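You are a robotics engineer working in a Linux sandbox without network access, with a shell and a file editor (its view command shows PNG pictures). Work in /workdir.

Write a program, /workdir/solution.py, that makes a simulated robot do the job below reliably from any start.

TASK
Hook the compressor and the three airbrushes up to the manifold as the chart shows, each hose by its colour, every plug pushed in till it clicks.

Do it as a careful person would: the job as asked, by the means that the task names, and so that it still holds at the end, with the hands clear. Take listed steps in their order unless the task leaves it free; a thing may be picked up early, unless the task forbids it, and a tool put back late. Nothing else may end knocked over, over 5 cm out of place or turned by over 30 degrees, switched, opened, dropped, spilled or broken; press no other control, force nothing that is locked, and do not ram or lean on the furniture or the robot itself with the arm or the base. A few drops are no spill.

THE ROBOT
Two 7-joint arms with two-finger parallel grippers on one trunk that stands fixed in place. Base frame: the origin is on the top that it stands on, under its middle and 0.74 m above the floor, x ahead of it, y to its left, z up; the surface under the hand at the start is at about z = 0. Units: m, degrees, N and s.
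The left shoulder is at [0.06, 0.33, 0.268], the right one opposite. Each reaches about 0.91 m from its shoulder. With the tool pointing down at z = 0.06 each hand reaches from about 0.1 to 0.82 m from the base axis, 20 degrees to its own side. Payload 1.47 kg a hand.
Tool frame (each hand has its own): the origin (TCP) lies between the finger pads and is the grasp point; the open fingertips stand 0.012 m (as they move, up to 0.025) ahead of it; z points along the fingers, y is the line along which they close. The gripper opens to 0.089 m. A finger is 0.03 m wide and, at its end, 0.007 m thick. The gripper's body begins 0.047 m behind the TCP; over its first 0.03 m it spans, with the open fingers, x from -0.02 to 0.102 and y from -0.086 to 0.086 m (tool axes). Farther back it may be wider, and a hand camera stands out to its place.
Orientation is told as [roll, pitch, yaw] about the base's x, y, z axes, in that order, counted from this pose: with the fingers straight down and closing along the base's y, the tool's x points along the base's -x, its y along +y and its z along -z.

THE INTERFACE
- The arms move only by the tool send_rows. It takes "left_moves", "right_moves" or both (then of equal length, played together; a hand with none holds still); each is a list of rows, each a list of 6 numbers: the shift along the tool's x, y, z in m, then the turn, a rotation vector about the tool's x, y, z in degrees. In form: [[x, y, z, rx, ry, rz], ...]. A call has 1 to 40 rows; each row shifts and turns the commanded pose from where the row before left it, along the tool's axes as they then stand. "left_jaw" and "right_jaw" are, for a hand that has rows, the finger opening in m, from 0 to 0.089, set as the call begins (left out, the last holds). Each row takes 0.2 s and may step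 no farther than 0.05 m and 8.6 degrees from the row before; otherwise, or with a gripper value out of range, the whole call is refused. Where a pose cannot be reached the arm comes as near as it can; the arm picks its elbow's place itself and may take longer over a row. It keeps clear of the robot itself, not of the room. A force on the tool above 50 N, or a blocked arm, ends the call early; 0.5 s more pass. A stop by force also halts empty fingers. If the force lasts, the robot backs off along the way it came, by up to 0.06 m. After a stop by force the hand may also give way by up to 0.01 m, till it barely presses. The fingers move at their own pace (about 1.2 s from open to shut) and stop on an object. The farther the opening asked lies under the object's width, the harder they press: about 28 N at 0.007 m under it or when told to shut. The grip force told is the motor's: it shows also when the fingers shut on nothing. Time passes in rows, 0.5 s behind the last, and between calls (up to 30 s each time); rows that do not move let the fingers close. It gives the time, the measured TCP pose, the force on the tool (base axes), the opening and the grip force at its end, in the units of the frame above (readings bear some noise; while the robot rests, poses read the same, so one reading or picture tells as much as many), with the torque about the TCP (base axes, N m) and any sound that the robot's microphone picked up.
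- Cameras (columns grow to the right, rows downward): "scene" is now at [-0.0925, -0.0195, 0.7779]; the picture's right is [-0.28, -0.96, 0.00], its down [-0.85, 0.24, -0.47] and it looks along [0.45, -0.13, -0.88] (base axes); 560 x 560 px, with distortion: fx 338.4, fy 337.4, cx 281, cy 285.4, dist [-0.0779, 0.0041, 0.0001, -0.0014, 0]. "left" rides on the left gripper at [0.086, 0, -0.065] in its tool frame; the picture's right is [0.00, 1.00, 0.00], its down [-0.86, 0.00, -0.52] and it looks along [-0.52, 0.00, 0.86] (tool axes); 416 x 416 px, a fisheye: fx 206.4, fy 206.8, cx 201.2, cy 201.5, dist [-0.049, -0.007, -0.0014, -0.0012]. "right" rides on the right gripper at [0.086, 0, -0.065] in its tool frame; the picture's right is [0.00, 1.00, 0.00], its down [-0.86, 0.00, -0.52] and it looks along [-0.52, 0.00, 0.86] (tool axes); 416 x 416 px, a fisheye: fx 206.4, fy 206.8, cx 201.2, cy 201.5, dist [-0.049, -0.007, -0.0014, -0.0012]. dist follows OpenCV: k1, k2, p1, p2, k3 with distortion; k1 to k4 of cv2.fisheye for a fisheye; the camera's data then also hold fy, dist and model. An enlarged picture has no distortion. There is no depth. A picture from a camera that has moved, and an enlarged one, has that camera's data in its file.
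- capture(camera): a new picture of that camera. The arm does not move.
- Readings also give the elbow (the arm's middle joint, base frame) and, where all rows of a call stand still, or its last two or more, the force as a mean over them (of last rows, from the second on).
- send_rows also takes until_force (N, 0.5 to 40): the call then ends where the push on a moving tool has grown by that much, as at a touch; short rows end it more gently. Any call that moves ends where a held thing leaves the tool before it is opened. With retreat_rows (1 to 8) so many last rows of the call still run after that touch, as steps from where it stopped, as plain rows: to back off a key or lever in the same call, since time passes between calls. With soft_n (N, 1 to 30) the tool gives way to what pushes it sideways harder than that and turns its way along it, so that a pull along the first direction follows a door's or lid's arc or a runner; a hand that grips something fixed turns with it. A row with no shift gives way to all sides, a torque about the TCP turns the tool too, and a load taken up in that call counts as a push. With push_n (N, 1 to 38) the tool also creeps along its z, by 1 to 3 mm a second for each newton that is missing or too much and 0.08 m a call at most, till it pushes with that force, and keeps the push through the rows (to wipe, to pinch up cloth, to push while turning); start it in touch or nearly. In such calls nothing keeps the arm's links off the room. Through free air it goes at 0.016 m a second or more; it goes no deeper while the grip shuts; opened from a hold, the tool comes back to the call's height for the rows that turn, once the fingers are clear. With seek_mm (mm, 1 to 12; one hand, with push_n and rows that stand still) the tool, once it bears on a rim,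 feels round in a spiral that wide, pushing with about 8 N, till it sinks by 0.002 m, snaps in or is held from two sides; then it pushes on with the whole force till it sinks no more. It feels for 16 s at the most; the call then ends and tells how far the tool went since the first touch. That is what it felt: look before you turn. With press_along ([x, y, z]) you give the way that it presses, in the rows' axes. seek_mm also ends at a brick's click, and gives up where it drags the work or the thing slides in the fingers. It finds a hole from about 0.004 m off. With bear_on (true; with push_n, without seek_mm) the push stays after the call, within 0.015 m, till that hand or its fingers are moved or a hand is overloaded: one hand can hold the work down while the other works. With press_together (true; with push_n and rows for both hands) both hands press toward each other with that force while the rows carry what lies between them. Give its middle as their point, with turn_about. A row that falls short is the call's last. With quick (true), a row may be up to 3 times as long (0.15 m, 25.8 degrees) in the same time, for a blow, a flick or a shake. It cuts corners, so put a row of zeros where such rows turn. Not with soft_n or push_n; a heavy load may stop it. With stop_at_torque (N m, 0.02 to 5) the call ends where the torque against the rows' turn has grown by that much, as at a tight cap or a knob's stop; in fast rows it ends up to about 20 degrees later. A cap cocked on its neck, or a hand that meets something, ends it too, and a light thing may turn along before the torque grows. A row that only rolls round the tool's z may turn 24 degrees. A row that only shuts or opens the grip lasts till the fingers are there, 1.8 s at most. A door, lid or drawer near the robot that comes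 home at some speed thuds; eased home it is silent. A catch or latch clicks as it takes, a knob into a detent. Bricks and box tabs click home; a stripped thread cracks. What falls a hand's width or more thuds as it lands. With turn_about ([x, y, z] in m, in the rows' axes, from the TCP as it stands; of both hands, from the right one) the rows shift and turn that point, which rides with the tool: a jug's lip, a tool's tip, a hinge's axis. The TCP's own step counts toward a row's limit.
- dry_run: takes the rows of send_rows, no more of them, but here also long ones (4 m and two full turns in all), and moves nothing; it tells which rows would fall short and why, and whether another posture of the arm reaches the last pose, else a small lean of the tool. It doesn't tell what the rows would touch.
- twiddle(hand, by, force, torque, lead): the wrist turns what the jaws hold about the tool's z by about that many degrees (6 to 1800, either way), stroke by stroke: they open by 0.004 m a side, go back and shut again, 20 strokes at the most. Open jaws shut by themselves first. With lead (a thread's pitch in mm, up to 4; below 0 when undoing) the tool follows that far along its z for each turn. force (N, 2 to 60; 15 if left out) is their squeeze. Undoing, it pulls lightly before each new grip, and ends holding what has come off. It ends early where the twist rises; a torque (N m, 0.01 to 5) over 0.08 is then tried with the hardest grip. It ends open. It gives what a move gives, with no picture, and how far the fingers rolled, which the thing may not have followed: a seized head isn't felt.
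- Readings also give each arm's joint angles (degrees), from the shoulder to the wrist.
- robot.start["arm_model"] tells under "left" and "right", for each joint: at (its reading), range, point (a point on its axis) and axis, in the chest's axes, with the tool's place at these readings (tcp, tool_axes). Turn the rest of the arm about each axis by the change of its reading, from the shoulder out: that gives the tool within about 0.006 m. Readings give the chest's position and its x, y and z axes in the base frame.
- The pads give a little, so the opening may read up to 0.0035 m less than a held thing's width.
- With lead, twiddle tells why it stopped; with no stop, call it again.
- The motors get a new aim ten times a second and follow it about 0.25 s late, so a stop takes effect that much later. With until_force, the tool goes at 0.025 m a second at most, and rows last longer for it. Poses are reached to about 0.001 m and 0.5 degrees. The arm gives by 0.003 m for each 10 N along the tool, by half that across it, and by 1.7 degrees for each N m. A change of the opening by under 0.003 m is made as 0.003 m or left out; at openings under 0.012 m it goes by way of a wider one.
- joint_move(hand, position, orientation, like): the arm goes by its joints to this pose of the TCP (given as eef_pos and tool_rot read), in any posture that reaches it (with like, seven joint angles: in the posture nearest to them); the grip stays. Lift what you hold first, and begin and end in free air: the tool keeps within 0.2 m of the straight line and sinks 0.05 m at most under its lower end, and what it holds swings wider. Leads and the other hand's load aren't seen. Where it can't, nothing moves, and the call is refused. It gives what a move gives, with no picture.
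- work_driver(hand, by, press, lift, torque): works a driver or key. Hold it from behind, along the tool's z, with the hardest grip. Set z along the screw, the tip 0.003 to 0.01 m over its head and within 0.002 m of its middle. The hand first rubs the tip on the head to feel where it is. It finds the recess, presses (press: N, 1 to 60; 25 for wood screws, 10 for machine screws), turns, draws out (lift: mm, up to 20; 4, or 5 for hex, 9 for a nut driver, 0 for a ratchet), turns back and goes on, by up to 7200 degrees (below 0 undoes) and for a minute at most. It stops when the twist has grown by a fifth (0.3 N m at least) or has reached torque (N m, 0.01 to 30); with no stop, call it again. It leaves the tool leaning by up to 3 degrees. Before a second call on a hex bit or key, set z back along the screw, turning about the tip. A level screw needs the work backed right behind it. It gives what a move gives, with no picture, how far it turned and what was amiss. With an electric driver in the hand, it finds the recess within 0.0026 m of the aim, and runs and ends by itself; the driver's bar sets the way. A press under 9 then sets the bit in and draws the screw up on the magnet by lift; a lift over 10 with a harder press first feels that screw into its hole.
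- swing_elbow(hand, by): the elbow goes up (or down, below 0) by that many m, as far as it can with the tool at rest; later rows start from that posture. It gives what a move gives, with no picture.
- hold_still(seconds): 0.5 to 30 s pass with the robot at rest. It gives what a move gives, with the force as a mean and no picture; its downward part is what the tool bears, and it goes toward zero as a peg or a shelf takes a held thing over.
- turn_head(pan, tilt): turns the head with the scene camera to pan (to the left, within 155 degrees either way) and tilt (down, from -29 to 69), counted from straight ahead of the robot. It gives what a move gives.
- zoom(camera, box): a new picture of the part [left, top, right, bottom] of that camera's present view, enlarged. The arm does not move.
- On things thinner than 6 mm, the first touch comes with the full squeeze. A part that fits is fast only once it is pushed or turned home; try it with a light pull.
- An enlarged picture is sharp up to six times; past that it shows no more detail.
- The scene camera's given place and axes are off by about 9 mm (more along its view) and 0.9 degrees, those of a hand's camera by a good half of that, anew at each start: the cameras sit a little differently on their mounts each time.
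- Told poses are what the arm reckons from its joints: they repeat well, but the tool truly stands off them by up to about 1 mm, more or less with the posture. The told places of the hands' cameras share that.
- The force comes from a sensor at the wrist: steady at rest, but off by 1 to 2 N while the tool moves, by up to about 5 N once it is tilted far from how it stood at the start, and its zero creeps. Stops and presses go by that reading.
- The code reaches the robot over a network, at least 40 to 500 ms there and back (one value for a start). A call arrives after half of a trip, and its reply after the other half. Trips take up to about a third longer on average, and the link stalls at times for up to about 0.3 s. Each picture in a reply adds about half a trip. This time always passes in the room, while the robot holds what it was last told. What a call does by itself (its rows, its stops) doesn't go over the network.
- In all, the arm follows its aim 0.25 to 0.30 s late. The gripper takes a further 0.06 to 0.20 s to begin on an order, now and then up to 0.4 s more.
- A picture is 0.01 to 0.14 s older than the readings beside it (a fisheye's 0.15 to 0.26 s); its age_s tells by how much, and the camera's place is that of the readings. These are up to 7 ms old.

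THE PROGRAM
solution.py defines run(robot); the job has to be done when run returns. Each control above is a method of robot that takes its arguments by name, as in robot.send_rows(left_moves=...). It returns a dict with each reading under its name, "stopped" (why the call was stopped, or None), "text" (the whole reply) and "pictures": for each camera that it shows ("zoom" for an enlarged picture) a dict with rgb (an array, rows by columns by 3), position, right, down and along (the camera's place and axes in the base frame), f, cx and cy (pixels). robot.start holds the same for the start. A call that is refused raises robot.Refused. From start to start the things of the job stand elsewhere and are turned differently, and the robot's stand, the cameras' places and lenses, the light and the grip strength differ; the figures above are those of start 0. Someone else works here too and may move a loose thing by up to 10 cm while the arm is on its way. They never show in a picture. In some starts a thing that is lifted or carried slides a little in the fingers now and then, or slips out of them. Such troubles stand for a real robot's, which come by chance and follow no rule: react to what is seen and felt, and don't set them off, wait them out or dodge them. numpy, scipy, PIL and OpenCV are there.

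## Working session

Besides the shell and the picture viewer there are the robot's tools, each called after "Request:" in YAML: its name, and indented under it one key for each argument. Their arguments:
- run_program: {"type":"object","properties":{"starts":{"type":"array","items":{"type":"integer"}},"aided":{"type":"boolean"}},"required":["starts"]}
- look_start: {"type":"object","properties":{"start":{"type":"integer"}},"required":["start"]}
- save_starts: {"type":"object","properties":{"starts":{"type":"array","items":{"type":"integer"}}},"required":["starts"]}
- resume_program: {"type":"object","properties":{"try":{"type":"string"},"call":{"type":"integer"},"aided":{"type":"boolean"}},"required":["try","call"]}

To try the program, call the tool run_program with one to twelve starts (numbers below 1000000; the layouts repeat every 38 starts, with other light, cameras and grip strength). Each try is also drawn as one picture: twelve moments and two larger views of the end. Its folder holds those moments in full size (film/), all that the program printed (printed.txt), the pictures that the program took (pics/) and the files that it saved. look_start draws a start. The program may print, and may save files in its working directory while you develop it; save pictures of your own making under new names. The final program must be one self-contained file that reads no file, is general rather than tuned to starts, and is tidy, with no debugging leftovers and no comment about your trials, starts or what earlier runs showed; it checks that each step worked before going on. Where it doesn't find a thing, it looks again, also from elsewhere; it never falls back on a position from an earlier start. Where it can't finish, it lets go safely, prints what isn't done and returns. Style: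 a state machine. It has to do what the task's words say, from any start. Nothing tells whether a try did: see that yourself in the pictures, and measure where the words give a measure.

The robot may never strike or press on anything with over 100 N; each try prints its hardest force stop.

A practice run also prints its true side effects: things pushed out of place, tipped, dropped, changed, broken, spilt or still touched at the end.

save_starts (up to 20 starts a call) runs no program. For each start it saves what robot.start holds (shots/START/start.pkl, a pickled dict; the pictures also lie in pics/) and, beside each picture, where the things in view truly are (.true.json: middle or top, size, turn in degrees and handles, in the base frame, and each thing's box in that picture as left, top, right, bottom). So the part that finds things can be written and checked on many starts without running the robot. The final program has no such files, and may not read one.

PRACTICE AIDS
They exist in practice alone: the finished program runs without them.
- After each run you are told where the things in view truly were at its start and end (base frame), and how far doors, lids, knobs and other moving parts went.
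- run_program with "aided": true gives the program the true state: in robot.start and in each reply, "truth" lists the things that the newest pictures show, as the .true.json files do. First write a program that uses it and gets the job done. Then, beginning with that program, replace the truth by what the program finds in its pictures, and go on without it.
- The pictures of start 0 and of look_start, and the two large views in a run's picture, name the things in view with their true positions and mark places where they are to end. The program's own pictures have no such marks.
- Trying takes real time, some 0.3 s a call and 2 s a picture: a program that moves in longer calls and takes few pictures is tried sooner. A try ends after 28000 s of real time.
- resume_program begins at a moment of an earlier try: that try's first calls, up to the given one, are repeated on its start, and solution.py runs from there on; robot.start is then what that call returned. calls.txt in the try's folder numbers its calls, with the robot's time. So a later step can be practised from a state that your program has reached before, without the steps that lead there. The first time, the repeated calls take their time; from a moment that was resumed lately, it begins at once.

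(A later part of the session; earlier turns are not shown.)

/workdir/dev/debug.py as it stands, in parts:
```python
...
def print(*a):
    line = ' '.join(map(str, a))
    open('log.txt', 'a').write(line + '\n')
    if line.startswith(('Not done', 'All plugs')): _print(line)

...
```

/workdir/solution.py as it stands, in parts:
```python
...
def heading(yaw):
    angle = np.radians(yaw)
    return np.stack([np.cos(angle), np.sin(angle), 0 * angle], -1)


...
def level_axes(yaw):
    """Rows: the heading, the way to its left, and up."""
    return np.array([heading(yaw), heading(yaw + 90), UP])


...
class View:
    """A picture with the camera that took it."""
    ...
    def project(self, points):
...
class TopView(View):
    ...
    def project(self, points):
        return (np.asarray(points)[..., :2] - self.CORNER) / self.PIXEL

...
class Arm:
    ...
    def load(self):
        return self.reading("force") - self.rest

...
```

Request:
run_program:
  starts: [26,27,28,29,30,31,32,33,34,35,36,37]

```text
start 26: the program ran to its end; ended at 1249 s after 782 calls; force stops 0; side effects: none; picture: runs/062_start26/film.png
truly, at the start (base frame, m): black airbrush hose middle [0.456, 0.133, 0.004]; black hose plug middle [0.399, 0.349, 0.007], turned 15.0 degrees; black hose plug middle [0.514, -0.082, 0.007], turned 15.0 degrees; pink airbrush hose middle [0.332, -0.079, 0.004]; pink hose plug middle [0.315, 0.218, 0.007], turned 3.0 degrees; pink hose plug middle [0.349, -0.377, 0.007], turned 3.0 degrees; blue airbrush hose middle [0.253, 0.018, 0.004]; blue hose plug middle [0.268, 0.316, 0.007], turned -3.0 degrees; blue hose plug middle [0.239, -0.279, 0.007], turned -3.0 degrees; teal airbrush hose middle [0.207, 0.061, 0.003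]; teal hose plug middle [0.216, 0.404, 0.007], turned -2.0 degrees; teal hose plug middle [0.197, -0.282, 0.007], turned -2.0 degrees; pink airbrush middle [0.468, -0.17, 0.103], turned -90.0 degrees; blue airbrush middle [0.468, -0.255, 0.103], turned -90.0 degrees; teal airbrush middle [0.468, -0.34, 0.103], turned -90.0 degrees; bench compressor middle [0.552, 0.297, 0.061], turned -65.0 degrees
truly, at the end (base frame, m): black airbrush hose middle [0.323, 0.185, 0.029]; black hose plug middle [0.456, 0.252, 0.055], turned 112.0 degrees; black hose plug middle [0.414, 0.135, 0.055], turned 91.0 degrees; pink airbrush hose middle [0.275, -0.096, 0.04]; pink hose plug middle [0.414, 0.015, 0.055], turned 92.0 degrees; pink hose plug middle [0.414, -0.17, 0.093], turned -86.0 degrees; blue airbrush hose middle [0.271, -0.152, 0.035]; blue hose plug middle [0.414, -0.045, 0.055], turned 89.0 degrees; blue hose plug middle [0.414, -0.255, 0.093], turned 90.0 degrees; teal airbrush hose middle [0.269, -0.13, 0.037]; teal hose plug middle [0.414, 0.075, 0.055], turned -86.0 degrees; teal hose plug middle [0.414, -0.34, 0.093], turned 91.0 degrees; teal airbrush middle [0.468, -0.34, 0.103], turned -90.0 degrees; blue airbrush middle [0.468, -0.255, 0.103], turned -90.0 degrees; bench compressor middle [0.552, 0.297, 0.061], turned -65.0 degrees; pink airbrush middle [0.468, -0.17, 0.103], turned -90.0 degrees
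manifold IN: the black plug is in
compressor: the black plug is in
port 3: the blue plug is in
port 2: the pink plug is in
port 1: the teal plug is in
pink airbrush: the pink plug is in
blue airbrush: the blue plug is in
teal airbrush: the teal plug is in
All plugs have clicked in.

start 27: the program ran to its end; ended at 1963 s after 900 calls; force stops 0; side effects: none; picture: runs/062_start27/film.png
truly, at the start (base frame, m): black airbrush hose middle [0.392, 0.027, 0.004]; black hose plug middle [0.348, 0.246, 0.007], turned 12.0 degrees; black hose plug middle [0.437, -0.192, 0.007], turned 12.0 degrees; pink airbrush hose middle [0.352, -0.226, 0.004]; pink hose plug middle [0.305, 0.068, 0.007], turned 10.0 degrees; pink hose plug middle [0.399, -0.52, 0.007], turned 9.0 degrees; blue airbrush hose middle [0.249, -0.059, 0.004]; blue hose plug middle [0.246, 0.239, 0.007], turned 1.0 degrees; blue hose plug middle [0.233, -0.353, 0.008], turned -23.0 degrees; teal airbrush hose middle [0.276, -0.22, 0.005]; teal hose plug middle [0.278, 0.11, 0.008], turned -161.0 degrees; teal hose plug middle [0.279, -0.555, 0.007], turned 14.0 degrees; hook-up chart middle [0.619, -0.192, 0.188], turned -86.0 degrees; bench compressor middle [0.512, 0.179, 0.061], turned -93.0 degrees; pink airbrush middle [0.468, -0.27, 0.103], turned -90.0 degrees; teal airbrush middle [0.468, -0.44, 0.103], turned -90.0 degrees
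truly, at the end (base frame, m): black airbrush hose middle [0.297, 0.108, 0.031]; black hose plug middle [0.406, 0.184, 0.055], turned -93.0 degrees; black hose plug middle [0.414, 0.035, 0.055], turned 93.0 degrees; pink airbrush hose middle [0.267, -0.197, 0.04]; pink hose plug middle [0.414, -0.085, 0.055], turned -87.0 degrees; pink hose plug middle [0.414, -0.27, 0.093], turned 92.0 degrees; blue airbrush hose middle [0.287, -0.213, 0.04]; blue hose plug middle [0.414, -0.145, 0.055], turned -90.0 degrees; blue hose plug middle [0.414, -0.355, 0.093], turned 90.0 degrees; teal airbrush hose middle [0.266, -0.244, 0.042]; teal hose plug middle [0.414, -0.025, 0.055], turned -87.0 degrees; teal hose plug middle [0.414, -0.44, 0.093], turned 92.0 degrees; teal airbrush middle [0.468, -0.44, 0.103], turned -90.0 degrees; blue airbrush middle [0.468, -0.355, 0.103], turned -90.0 degrees; pink airbrush middle [0.468, -0.27, 0.103], turned -90.0 degrees; bench compressor middle [0.512, 0.178, 0.061], turned -93.0 degrees
manifold IN: the black plug is in
compressor: the black plug is in
port 3: the blue plug is in
port 2: the pink plug is in
pink airbrush: the pink plug is in
port 1: the teal plug is in
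fetch: the right hand was held up on its way, or lost its load
fetch: the right hand was held up on its way, or lost its load
teal airbrush: the teal plug is in
blue airbrush: the blue plug is in
All plugs have clicked in.

start 28: the program ran to its end; ended at 1016 s after 612 calls; force stops 0; side effects: none; picture: runs/062_start28/film.png
truly, at the start (base frame, m): black airbrush hose middle [0.461, 0.122, 0.004]; black hose plug middle [0.493, 0.343, 0.007], turned -8.0 degrees; black hose plug middle [0.43, -0.099, 0.007], turned -8.0 degrees; pink airbrush hose middle [0.459, -0.104, 0.004]; pink hose plug middle [0.509, 0.19, 0.007], turned -12.0 degrees; pink hose plug middle [0.41, -0.398, 0.007], turned -10.0 degrees; blue airbrush hose middle [0.396, -0.177, 0.004]; blue hose plug middle [0.431, 0.119, 0.007], turned -7.0 degrees; blue hose plug middle [0.361, -0.473, 0.007], turned -7.0 degrees; teal airbrush hose middle [0.245, -0.008, 0.003]; teal hose plug middle [0.299, 0.331, 0.007], turned -9.0 degrees; teal hose plug middle [0.192, -0.347, 0.007], turned -9.0 degrees; blue airbrush middle [0.518, -0.305, 0.103], turned -90.0 degrees; pink airbrush middle [0.518, -0.22, 0.103], turned -90.0 degrees; teal airbrush middle [0.518, -0.39, 0.103], turned -90.0 degrees; hook-up chart middle [0.665, -0.12, 0.188], turned -85.0 degrees
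truly, at the end (base frame, m): black airbrush hose middle [0.393, 0.178, 0.036]; black hose plug middle [0.538, 0.234, 0.055], turned 87.0 degrees; black hose plug middle [0.464, 0.085, 0.055], turned -90.0 degrees; pink airbrush hose middle [0.318, -0.145, 0.036]; pink hose plug middle [0.464, -0.035, 0.055], turned -88.0 degrees; pink hose plug middle [0.464, -0.22, 0.093], turned 94.0 degrees; blue airbrush hose middle [0.321, -0.202, 0.045]; blue hose plug middle [0.464, -0.095, 0.055], turned 92.0 degrees; blue hose plug middle [0.464, -0.305, 0.093], turned -89.0 degrees; teal airbrush hose middle [0.318, -0.183, 0.039]; teal hose plug middle [0.463, 0.025, 0.055], turned -87.0 degrees; teal hose plug middle [0.464, -0.39, 0.093], turned 89.0 degrees; teal airbrush middle [0.518, -0.39, 0.103], turned -90.0 degrees; blue airbrush middle [0.518, -0.305, 0.103], turned -90.0 degrees; pink airbrush middle [0.518, -0.22, 0.103], turned -90.0 degrees
manifold IN: the black plug is in
compressor: the black plug is in
port 3: the blue plug is in
port 2: the pink plug is in
port 1: the teal plug is in
pink airbrush: the pink plug is in
blue airbrush: the blue plug is in
teal airbrush: the teal plug is in
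All plugs have clicked in.

start 29: the program ran to its end; ended at 1502 s after 769 calls; force stops 0; side effects: none; picture: runs/062_start29/film.png
truly, at the start (base frame, m): black airbrush hose middle [0.384, -0.017, 0.005]; black hose plug middle [0.388, 0.204, 0.007], turned -10.0 degrees; black hose plug middle [0.428, -0.234, 0.008], turned 13.0 degrees; pink airbrush hose middle [0.412, -0.015, 0.004]; pink hose plug middle [0.458, 0.279, 0.007], turned -7.0 degrees; pink hose plug middle [0.347, -0.305, 0.008], turned -26.0 degrees; blue airbrush hose middle [0.358, -0.158, 0.004]; blue hose plug middle [0.315, 0.137, 0.007], turned 8.0 degrees; blue hose plug middle [0.4, -0.453, 0.007], turned 7.0 degrees; teal airbrush hose middle [0.256, 0.065, 0.003]; teal hose plug middle [0.278, 0.407, 0.007], turned -4.0 degrees; teal hose plug middle [0.234, -0.277, 0.007], turned -4.0 degrees; pink airbrush middle [0.518, -0.17, 0.103], turned -90.0 degrees; blue airbrush middle [0.518, -0.255, 0.103], turned -90.0 degrees; bench compressor middle [0.624, 0.275, 0.061], turned -97.0 degrees; teal airbrush middle [0.518, -0.34, 0.103], turned -90.0 degrees
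truly, at the end (base frame, m): black airbrush hose middle [0.384, 0.217, 0.033]; black hose plug middle [0.523, 0.287, 0.055], turned -99.0 degrees; black hose plug middle [0.464, 0.135, 0.055], turned 90.0 degrees; pink airbrush hose middle [0.323, -0.107, 0.043]; pink hose plug middle [0.464, 0.015, 0.055], turned 93.0 degrees; pink hose plug middle [0.464, -0.17, 0.093], turned -89.0 degrees; blue airbrush hose middle [0.318, -0.147, 0.034]; blue hose plug middle [0.464, -0.045, 0.055], turned -88.0 degrees; blue hose plug middle [0.464, -0.255, 0.093], turned 107.0 degrees; teal airbrush hose middle [0.319, -0.13, 0.038]; teal hose plug middle [0.464, 0.075, 0.055], turned -87.0 degrees; teal hose plug middle [0.464, -0.34, 0.093], turned 91.0 degrees; teal airbrush middle [0.518, -0.34, 0.103], turned -90.0 degrees; blue airbrush middle [0.518, -0.255, 0.103], turned -90.0 degrees; bench compressor middle [0.628, 0.275, 0.061], turned -96.0 degrees; pink airbrush middle [0.518, -0.17, 0.103], turned -90.0 degrees
manifold IN: the black plug is in
compressor: the black plug is in
port 3: the blue plug is in
port 2: the pink plug is in
port 1: the teal plug is in
pick: there is no room for the fingers
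blue airbrush: the blue plug is in
fetch: there is no room for the fingers
teal airbrush: the teal plug is in
pink airbrush: the pink plug is in
All plugs have clicked in.

start 30: the program ran to its end; ended at 1127 s after 698 calls; force stops 0; side effects: none; picture: runs/062_start30/film.png
truly, at the start (base frame, m): black airbrush hose middle [0.421, 0.088, 0.004]; black hose plug middle [0.431, 0.311, 0.007], turned -3.0 degrees; black hose plug middle [0.43, -0.134, 0.007], turned 6.0 degrees; pink airbrush hose middle [0.39, -0.05, 0.004]; pink hose plug middle [0.37, 0.247, 0.007], turned 4.0 degrees; pink hose plug middle [0.411, -0.347, 0.007], turned 4.0 degrees; blue airbrush hose middle [0.262, -0.094, 0.004]; blue hose plug middle [0.307, 0.201, 0.007], turned -5.0 degrees; blue hose plug middle [0.203, -0.386, 0.007], turned -10.0 degrees; teal airbrush hose middle [0.239, -0.026, 0.005]; teal hose plug middle [0.25, 0.314, 0.007], turned -3.0 degrees; teal hose plug middle [0.26, -0.365, 0.007], turned 1.0 degrees; pink airbrush middle [0.518, -0.22, 0.103], turned -90.0 degrees; bench compressor middle [0.58, 0.192, 0.061], turned -120.0 degrees; blue airbrush middle [0.518, -0.305, 0.103], turned -90.0 degrees; teal airbrush middle [0.518, -0.39, 0.103], turned -90.0 degrees
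truly, at the end (base frame, m): black airbrush hose middle [0.37, 0.187, 0.031]; black hose plug middle [0.489, 0.243, 0.055], turned -118.0 degrees; black hose plug middle [0.464, 0.085, 0.055], turned 93.0 degrees; pink airbrush hose middle [0.32, -0.147, 0.036]; pink hose plug middle [0.464, -0.035, 0.055], turned -88.0 degrees; pink hose plug middle [0.464, -0.22, 0.093], turned 94.0 degrees; blue airbrush hose middle [0.317, -0.208, 0.045]; blue hose plug middle [0.464, -0.095, 0.055], turned -90.0 degrees; blue hose plug middle [0.464, -0.305, 0.093], turned -90.0 degrees; teal airbrush hose middle [0.318, -0.18, 0.041]; teal hose plug middle [0.464, 0.025, 0.055], turned -87.0 degrees; teal hose plug middle [0.464, -0.39, 0.093], turned 90.0 degrees; teal airbrush middle [0.518, -0.39, 0.103], turned -90.0 degrees; blue airbrush middle [0.518, -0.305, 0.103], turned -90.0 degrees; pink airbrush middle [0.518, -0.22, 0.103], turned -90.0 degrees; bench compressor middle [0.582, 0.191, 0.061], turned -119.0 degrees
manifold IN: the black plug is in
compressor: the black plug is in
port 3: the blue plug is in
port 2: the pink plug is in
port 1: the teal plug is in
pink airbrush: the pink plug is in
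blue airbrush: the blue plug is in
teal airbrush: the teal plug is in
All plugs have clicked in.

start 31: the program ran to its end; ended at 1397 s after 710 calls; force stops 0; side effects: none; picture: runs/062_start31/film.png
truly, at the start (base frame, m): black airbrush hose middle [0.409, 0.025, 0.004]; black hose plug middle [0.385, 0.246, 0.007], turned 0.0 degrees; black hose plug middle [0.435, -0.195, 0.007], turned -1.0 degrees; pink airbrush hose middle [0.384, -0.136, 0.005]; pink hose plug middle [0.449, 0.154, 0.007], turned -11.0 degrees; pink hose plug middle [0.339, -0.429, 0.007], turned -5.0 degrees; blue airbrush hose middle [0.209, 0.065, 0.005]; blue hose plug middle [0.17, 0.358, 0.007], turned -2.0 degrees; blue hose plug middle [0.291, -0.219, 0.007], turned 17.0 degrees; teal airbrush hose middle [0.236, 0.061, 0.003]; teal hose plug middle [0.281, 0.399, 0.007], turned -6.0 degrees; teal hose plug middle [0.204, -0.279, 0.007], turned 1.0 degrees; pink airbrush middle [0.518, -0.17, 0.103], turned -90.0 degrees; blue airbrush middle [0.518, -0.255, 0.103], turned -90.0 degrees; teal airbrush middle [0.518, -0.34, 0.103], turned -90.0 degrees; hook-up chart middle [0.683, -0.146, 0.188], turned -86.0 degrees
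truly, at the end (base frame, m): black airbrush hose middle [0.377, 0.213, 0.032]; black hose plug middle [0.496, 0.29, 0.055], turned 76.0 degrees; black hose plug middle [0.464, 0.135, 0.055], turned 95.0 degrees; pink airbrush hose middle [0.326, -0.081, 0.039]; pink hose plug middle [0.464, 0.015, 0.055], turned 91.0 degrees; pink hose plug middle [0.464, -0.17, 0.093], turned 89.0 degrees; blue airbrush hose middle [0.318, -0.154, 0.037]; blue hose plug middle [0.464, -0.045, 0.055], turned -88.0 degrees; blue hose plug middle [0.464, -0.255, 0.093], turned 92.0 degrees; teal airbrush hose middle [0.318, -0.126, 0.04]; teal hose plug middle [0.464, 0.075, 0.055], turned -88.0 degrees; teal hose plug middle [0.464, -0.34, 0.093], turned 90.0 degrees; teal airbrush middle [0.518, -0.34, 0.103], turned -90.0 degrees; blue airbrush middle [0.518, -0.255, 0.103], turned -90.0 degrees; bench compressor middle [0.598, 0.26, 0.061], turned -106.0 degrees; pink airbrush middle [0.518, -0.17, 0.103], turned -90.0 degrees
manifold IN: the black plug is in
compressor: the black plug is in
port 3: the blue plug is in
fetch: the left hand was held up on its way, or lost its load
port 2: the pink plug is in
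port 1: the teal plug is in
pink airbrush: the pink plug is in
pick: there is no room for the fingers
blue airbrush: the blue plug is in
teal airbrush: the teal plug is in
All plugs have clicked in.

start 32: the program ran to its end; ended at 1182 s after 742 calls; force stops 0; side effects: none; picture: runs/062_start32/film.png
truly, at the start (base frame, m): black airbrush hose middle [0.335, 0.077, 0.004]; black hose plug middle [0.322, 0.3, 0.007], turned 4.0 degrees; black hose plug middle [0.349, -0.145, 0.007], turned 3.0 degrees; pink airbrush hose middle [0.28, -0.077, 0.004]; pink hose plug middle [0.243, 0.216, 0.007], turned 1.0 degrees; pink hose plug middle [0.333, -0.368, 0.007], turned 4.0 degrees; blue airbrush hose middle [0.271, -0.191, 0.006]; blue hose plug middle [0.363, 0.09, 0.008], turned -30.0 degrees; blue hose plug middle [0.218, -0.483, 0.007], turned -9.0 degrees; teal airbrush hose middle [0.169, -0.102, 0.003]; teal hose plug middle [0.183, 0.241, 0.007], turned -2.0 degrees; teal hose plug middle [0.156, -0.445, 0.007], turned -2.0 degrees; blue airbrush middle [0.418, -0.305, 0.103], turned -90.0 degrees; pink airbrush middle [0.418, -0.22, 0.103], turned -90.0 degrees; teal airbrush middle [0.418, -0.39, 0.103], turned -90.0 degrees; hook-up chart middle [0.58, -0.07, 0.188], turned -89.0 degrees
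truly, at the end (base frame, m): black airbrush hose middle [0.247, 0.158, 0.032]; black hose plug middle [0.356, 0.237, 0.055], turned -88.0 degrees; black hose plug middle [0.364, 0.085, 0.055], turned 90.0 degrees; pink airbrush hose middle [0.225, -0.164, 0.043]; pink hose plug middle [0.364, -0.035, 0.055], turned -89.0 degrees; pink hose plug middle [0.364, -0.22, 0.093], turned -89.0 degrees; blue airbrush hose middle [0.217, -0.2, 0.041]; blue hose plug middle [0.364, -0.095, 0.055], turned -88.0 degrees; blue hose plug middle [0.364, -0.305, 0.093], turned 91.0 degrees; teal airbrush hose middle [0.219, -0.185, 0.04]; teal hose plug middle [0.363, 0.025, 0.055], turned 94.0 degrees; teal hose plug middle [0.364, -0.39, 0.093], turned -88.0 degrees; teal airbrush middle [0.418, -0.39, 0.103], turned -90.0 degrees; blue airbrush middle [0.418, -0.305, 0.103], turned -90.0 degrees; bench compressor middle [0.462, 0.24, 0.061], turned -89.0 degrees; pink airbrush middle [0.418, -0.22, 0.103], turned -90.0 degrees
manifold IN: the black plug is in
compressor: the black plug is in
port 3: the blue plug is in
port 2: the pink plug is in
fetch: there is no room for the fingers
port 1: the teal plug is in
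pink airbrush: the pink plug is in
blue airbrush: the blue plug is in
teal airbrush: the teal plug is in
All plugs have clicked in.

start 33: the program ran to its end; ended at 915 s after 531 calls; force stops 0; side effects: none; picture: runs/062_start33/film.png
truly, at the start (base frame, m): black airbrush hose middle [0.408, 0.015, 0.004]; black hose plug middle [0.381, 0.236, 0.007], turned 7.0 degrees; black hose plug middle [0.435, -0.207, 0.007], turned 7.0 degrees; pink airbrush hose middle [0.362, -0.055, 0.004]; pink hose plug middle [0.315, 0.24, 0.007], turned 9.0 degrees; pink hose plug middle [0.409, -0.349, 0.007], turned 9.0 degrees; blue airbrush hose middle [0.337, -0.157, 0.004]; blue hose plug middle [0.307, 0.139, 0.007], turned 6.0 degrees; blue hose plug middle [0.368, -0.454, 0.007], turned 6.0 degrees; teal airbrush hose middle [0.289, -0.224, 0.003]; teal hose plug middle [0.241, 0.115, 0.007], turned 8.0 degrees; teal hose plug middle [0.338, -0.564, 0.007], turned 8.0 degrees; blue airbrush middle [0.518, -0.355, 0.103], turned -90.0 degrees; teal airbrush middle [0.518, -0.44, 0.103], turned -90.0 degrees; pink airbrush middle [0.518, -0.27, 0.103], turned -90.0 degrees; hook-up chart middle [0.661, -0.144, 0.188], turned -93.0 degrees
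truly, at the end (base frame, m): black airbrush hose middle [0.334, 0.103, 0.036]; black hose plug middle [0.428, 0.189, 0.055], turned 89.0 degrees; black hose plug middle [0.464, 0.035, 0.055], turned 90.0 degrees; pink airbrush hose middle [0.324, -0.199, 0.038]; pink hose plug middle [0.464, -0.085, 0.055], turned 92.0 degrees; pink hose plug middle [0.464, -0.27, 0.093], turned 89.0 degrees; blue airbrush hose middle [0.322, -0.253, 0.04]; blue hose plug middle [0.464, -0.145, 0.055], turned 91.0 degrees; blue hose plug middle [0.463, -0.355, 0.093], turned 87.0 degrees; teal airbrush hose middle [0.319, -0.229, 0.038]; teal hose plug middle [0.464, -0.025, 0.055], turned -87.0 degrees; teal hose plug middle [0.464, -0.44, 0.093], turned 90.0 degrees; teal airbrush middle [0.518, -0.44, 0.103], turned -90.0 degrees; blue airbrush middle [0.518, -0.355, 0.103], turned -90.0 degrees; pink airbrush middle [0.518, -0.27, 0.103], turned -90.0 degrees; bench compressor middle [0.534, 0.191, 0.061], turned -89.0 degrees
manifold IN: the black plug is in
port 3: the blue plug is in
port 2: the pink plug is in
port 1: the teal plug is in
compressor: the black plug is in
pink airbrush: the pink plug is in
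blue airbrush: the blue plug is in
teal airbrush: the teal plug is in
All plugs have clicked in.

start 34: the program ran to its end; ended at 1010 s after 565 calls; force stops 0; side effects: none; picture: runs/062_start34/film.png
truly, at the start (base frame, m): black airbrush hose middle [0.468, 0.109, 0.004]; black hose plug middle [0.491, 0.33, 0.007], turned -6.0 degrees; black hose plug middle [0.447, -0.113, 0.007], turned -6.0 degrees; pink airbrush hose middle [0.3, 0.0, 0.004]; pink hose plug middle [0.253, 0.294, 0.007], turned 9.0 degrees; pink hose plug middle [0.347, -0.295, 0.007], turned 9.0 degrees; blue airbrush hose middle [0.353, -0.127, 0.004]; blue hose plug middle [0.306, 0.166, 0.007], turned 9.0 degrees; blue hose plug middle [0.398, -0.42, 0.007], turned 4.0 degrees; teal airbrush hose middle [0.371, -0.205, 0.005]; teal hose plug middle [0.372, 0.135, 0.007], turned 7.0 degrees; teal hose plug middle [0.375, -0.547, 0.007], turned 3.0 degrees; pink airbrush middle [0.518, -0.27, 0.103], turned -90.0 degrees; blue airbrush middle [0.518, -0.355, 0.103], turned -90.0 degrees; teal airbrush middle [0.518, -0.44, 0.103], turned -90.0 degrees; hook-up chart middle [0.655, -0.19, 0.188], turned -92.0 degrees
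truly, at the end (base frame, m): black airbrush hose middle [0.388, 0.138, 0.035]; black hose plug middle [0.523, 0.189, 0.055], turned 65.0 degrees; black hose plug middle [0.464, 0.035, 0.055], turned 89.0 degrees; pink airbrush hose middle [0.316, -0.172, 0.041]; pink hose plug middle [0.464, -0.085, 0.055], turned -89.0 degrees; pink hose plug middle [0.464, -0.27, 0.093], turned -91.0 degrees; blue airbrush hose middle [0.318, -0.253, 0.039]; blue hose plug middle [0.464, -0.145, 0.055], turned -88.0 degrees; blue hose plug middle [0.464, -0.355, 0.093], turned 96.0 degrees; teal airbrush hose middle [0.319, -0.234, 0.038]; teal hose plug middle [0.464, -0.025, 0.055], turned -89.0 degrees; teal hose plug middle [0.464, -0.44, 0.093], turned -91.0 degrees; teal airbrush middle [0.518, -0.44, 0.103], turned -90.0 degrees; blue airbrush middle [0.518, -0.355, 0.103], turned -90.0 degrees; pink airbrush middle [0.518, -0.27, 0.103], turned -90.0 degrees
manifold IN: the black plug is in
compressor: the black plug is in
port 3: the blue plug is in
port 2: the pink plug is in
port 1: the teal plug is in
pink airbrush: the pink plug is in
blue airbrush: the blue plug is in
teal airbrush: the teal plug is in
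All plugs have clicked in.

start 35: the program ran to its end; ended at 1181 s after 632 calls; force stops 0; side effects: none; picture: runs/062_start35/film.png
truly, at the start (base frame, m): black airbrush hose middle [0.375, 0.065, 0.004]; black hose plug middle [0.37, 0.288, 0.007], turned 2.0 degrees; black hose plug middle [0.372, -0.158, 0.008], turned 0.0 degrees; pink airbrush hose middle [0.378, -0.192, 0.004]; pink hose plug middle [0.443, 0.099, 0.007], turned -12.0 degrees; pink hose plug middle [0.322, -0.485, 0.007], turned -4.0 degrees; blue airbrush hose middle [0.32, -0.152, 0.006]; blue hose plug middle [0.308, 0.14, 0.007], turned -10.0 degrees; blue hose plug middle [0.413, -0.43, 0.007], turned -152.0 degrees; teal airbrush hose middle [0.206, -0.013, 0.003]; teal hose plug middle [0.238, 0.328, 0.007], turned -5.0 degrees; teal hose plug middle [0.174, -0.355, 0.007], turned -5.0 degrees; pink airbrush middle [0.518, -0.22, 0.103], turned -90.0 degrees; blue airbrush middle [0.518, -0.305, 0.103], turned -90.0 degrees; teal airbrush middle [0.518, -0.39, 0.103], turned -90.0 degrees; hook-up chart middle [0.662, -0.188, 0.188], turned -88.0 degrees
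truly, at the end (base frame, m): black airbrush hose middle [0.387, 0.142, 0.031]; black hose plug middle [0.532, 0.191, 0.055], turned -71.0 degrees; black hose plug middle [0.464, 0.085, 0.055], turned 92.0 degrees; pink airbrush hose middle [0.316, -0.137, 0.037]; pink hose plug middle [0.464, -0.035, 0.055], turned -88.0 degrees; pink hose plug middle [0.464, -0.22, 0.093], turned 91.0 degrees; blue airbrush hose middle [0.317, -0.2, 0.04]; blue hose plug middle [0.464, -0.095, 0.055], turned -90.0 degrees; blue hose plug middle [0.463, -0.305, 0.093], turned -91.0 degrees; teal airbrush hose middle [0.317, -0.183, 0.043]; teal hose plug middle [0.464, 0.025, 0.055], turned -87.0 degrees; teal hose plug middle [0.464, -0.39, 0.093], turned 90.0 degrees; teal airbrush middle [0.518, -0.39, 0.103], turned -90.0 degrees; blue airbrush middle [0.518, -0.305, 0.103], turned -90.0 degrees; pink airbrush middle [0.518, -0.22, 0.103], turned -90.0 degrees; bench compressor middle [0.632, 0.227, 0.061], turned -70.0 degrees
manifold IN: the black plug is in
compressor: the black plug is in
port 3: the blue plug is in
port 2: the pink plug is in
fetch: there is no room for the fingers
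port 1: the teal plug is in
pink airbrush: the pink plug is in
blue airbrush: the blue plug is in
teal airbrush: the teal plug is in
All plugs have clicked in.

start 36: the program ran to its end; ended at 1058 s after 665 calls; force stops 0; side effects: none; picture: runs/062_start36/film.png
truly, at the start (base frame, m): black airbrush hose middle [0.457, 0.124, 0.004]; black hose plug middle [0.445, 0.346, 0.007], turned 3.0 degrees; black hose plug middle [0.468, -0.099, 0.007], turned 3.0 degrees; pink airbrush hose middle [0.38, -0.086, 0.004]; pink hose plug middle [0.438, 0.2, 0.007], turned 1.0 degrees; pink hose plug middle [0.341, -0.376, 0.007], turned 7.0 degrees; blue airbrush hose middle [0.396, 0.013, 0.005]; blue hose plug middle [0.396, 0.31, 0.007], turned -3.0 degrees; blue hose plug middle [0.387, -0.284, 0.007], turned -7.0 degrees; teal airbrush hose middle [0.248, -0.132, 0.003]; teal hose plug middle [0.314, 0.204, 0.007], turned -11.0 degrees; teal hose plug middle [0.183, -0.469, 0.007], turned -11.0 degrees; pink airbrush middle [0.518, -0.22, 0.103], turned -90.0 degrees; blue airbrush middle [0.518, -0.305, 0.103], turned -90.0 degrees; hook-up chart middle [0.654, -0.129, 0.188], turned -90.0 degrees; bench compressor middle [0.641, 0.194, 0.061], turned -87.0 degrees
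truly, at the end (base frame, m): black airbrush hose middle [0.392, 0.152, 0.03]; black hose plug middle [0.539, 0.189, 0.055], turned 90.0 degrees; black hose plug middle [0.464, 0.085, 0.055], turned 90.0 degrees; pink airbrush hose middle [0.319, -0.132, 0.039]; pink hose plug middle [0.464, -0.035, 0.055], turned 90.0 degrees; pink hose plug middle [0.463, -0.22, 0.093], turned 88.0 degrees; blue airbrush hose middle [0.32, -0.206, 0.045]; blue hose plug middle [0.464, -0.095, 0.055], turned -91.0 degrees; blue hose plug middle [0.464, -0.305, 0.093], turned -90.0 degrees; teal airbrush hose middle [0.319, -0.187, 0.033]; teal hose plug middle [0.463, 0.025, 0.055], turned -87.0 degrees; teal hose plug middle [0.464, -0.39, 0.092], turned 95.0 degrees; teal airbrush middle [0.518, -0.39, 0.103], turned -90.0 degrees; blue airbrush middle [0.518, -0.305, 0.103], turned -90.0 degrees; pink airbrush middle [0.518, -0.22, 0.103], turned -90.0 degrees
manifold IN: the black plug is in
compressor: the black plug is in
port 3: the blue plug is in
port 2: the pink plug is in
port 1: the teal plug is in
pink airbrush: the pink plug is in
blue airbrush: the blue plug is in
teal airbrush: the teal plug is in
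All plugs have clicked in.

start 37: the program ran to its end; ended at 899 s after 534 calls; force stops 0; side effects: none; picture: runs/062_start37/film.png
truly, at the start (base frame, m): black airbrush hose middle [0.401, 0.019, 0.005]; black hose plug middle [0.446, 0.237, 0.007], turned 170.0 degrees; black hose plug middle [0.384, -0.202, 0.008], turned 2.0 degrees; pink airbrush hose middle [0.344, -0.229, 0.004]; pink hose plug middle [0.351, 0.069, 0.007], turned 1.0 degrees; pink hose plug middle [0.309, -0.525, 0.007], turned -10.0 degrees; blue airbrush hose middle [0.237, -0.194, 0.004]; blue hose plug middle [0.235, 0.104, 0.007], turned 0.0 degrees; blue hose plug middle [0.239, -0.492, 0.007], turned 0.0 degrees; teal airbrush hose middle [0.286, -0.072, 0.003]; teal hose plug middle [0.31, 0.27, 0.007], turned -4.0 degrees; teal hose plug middle [0.263, -0.415, 0.007], turned -4.0 degrees; blue airbrush middle [0.468, -0.355, 0.103], turned -90.0 degrees; pink airbrush middle [0.468, -0.27, 0.103], turned -90.0 degrees; teal airbrush middle [0.468, -0.44, 0.103], turned -90.0 degrees; hook-up chart middle [0.638, -0.218, 0.188], turned -88.0 degrees
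truly, at the end (base frame, m): black airbrush hose middle [0.346, 0.09, 0.029]; black hose plug middle [0.499, 0.123, 0.055], turned -83.0 degrees; black hose plug middle [0.414, 0.035, 0.055], turned 91.0 degrees; pink airbrush hose middle [0.273, -0.209, 0.04]; pink hose plug middle [0.414, -0.085, 0.055], turned -88.0 degrees; pink hose plug middle [0.414, -0.27, 0.093], turned 92.0 degrees; blue airbrush hose middle [0.267, -0.248, 0.04]; blue hose plug middle [0.414, -0.145, 0.055], turned -88.0 degrees; blue hose plug middle [0.414, -0.355, 0.093], turned 92.0 degrees; teal airbrush hose middle [0.269, -0.232, 0.035]; teal hose plug middle [0.413, -0.025, 0.055], turned -86.0 degrees; teal hose plug middle [0.414, -0.44, 0.093], turned 90.0 degrees; teal airbrush middle [0.468, -0.44, 0.103], turned -90.0 degrees; blue airbrush middle [0.468, -0.355, 0.103], turned -90.0 degrees; pink airbrush middle [0.468, -0.27, 0.103], turned -90.0 degrees
manifold IN: the black plug is in
compressor: the black plug is in
port 3: the blue plug is in
port 2: the pink plug is in
port 1: the teal plug is in
pink airbrush: the pink plug is in
blue airbrush: the blue plug is in
teal airbrush: the teal plug is in
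All plugs have clicked in.
```

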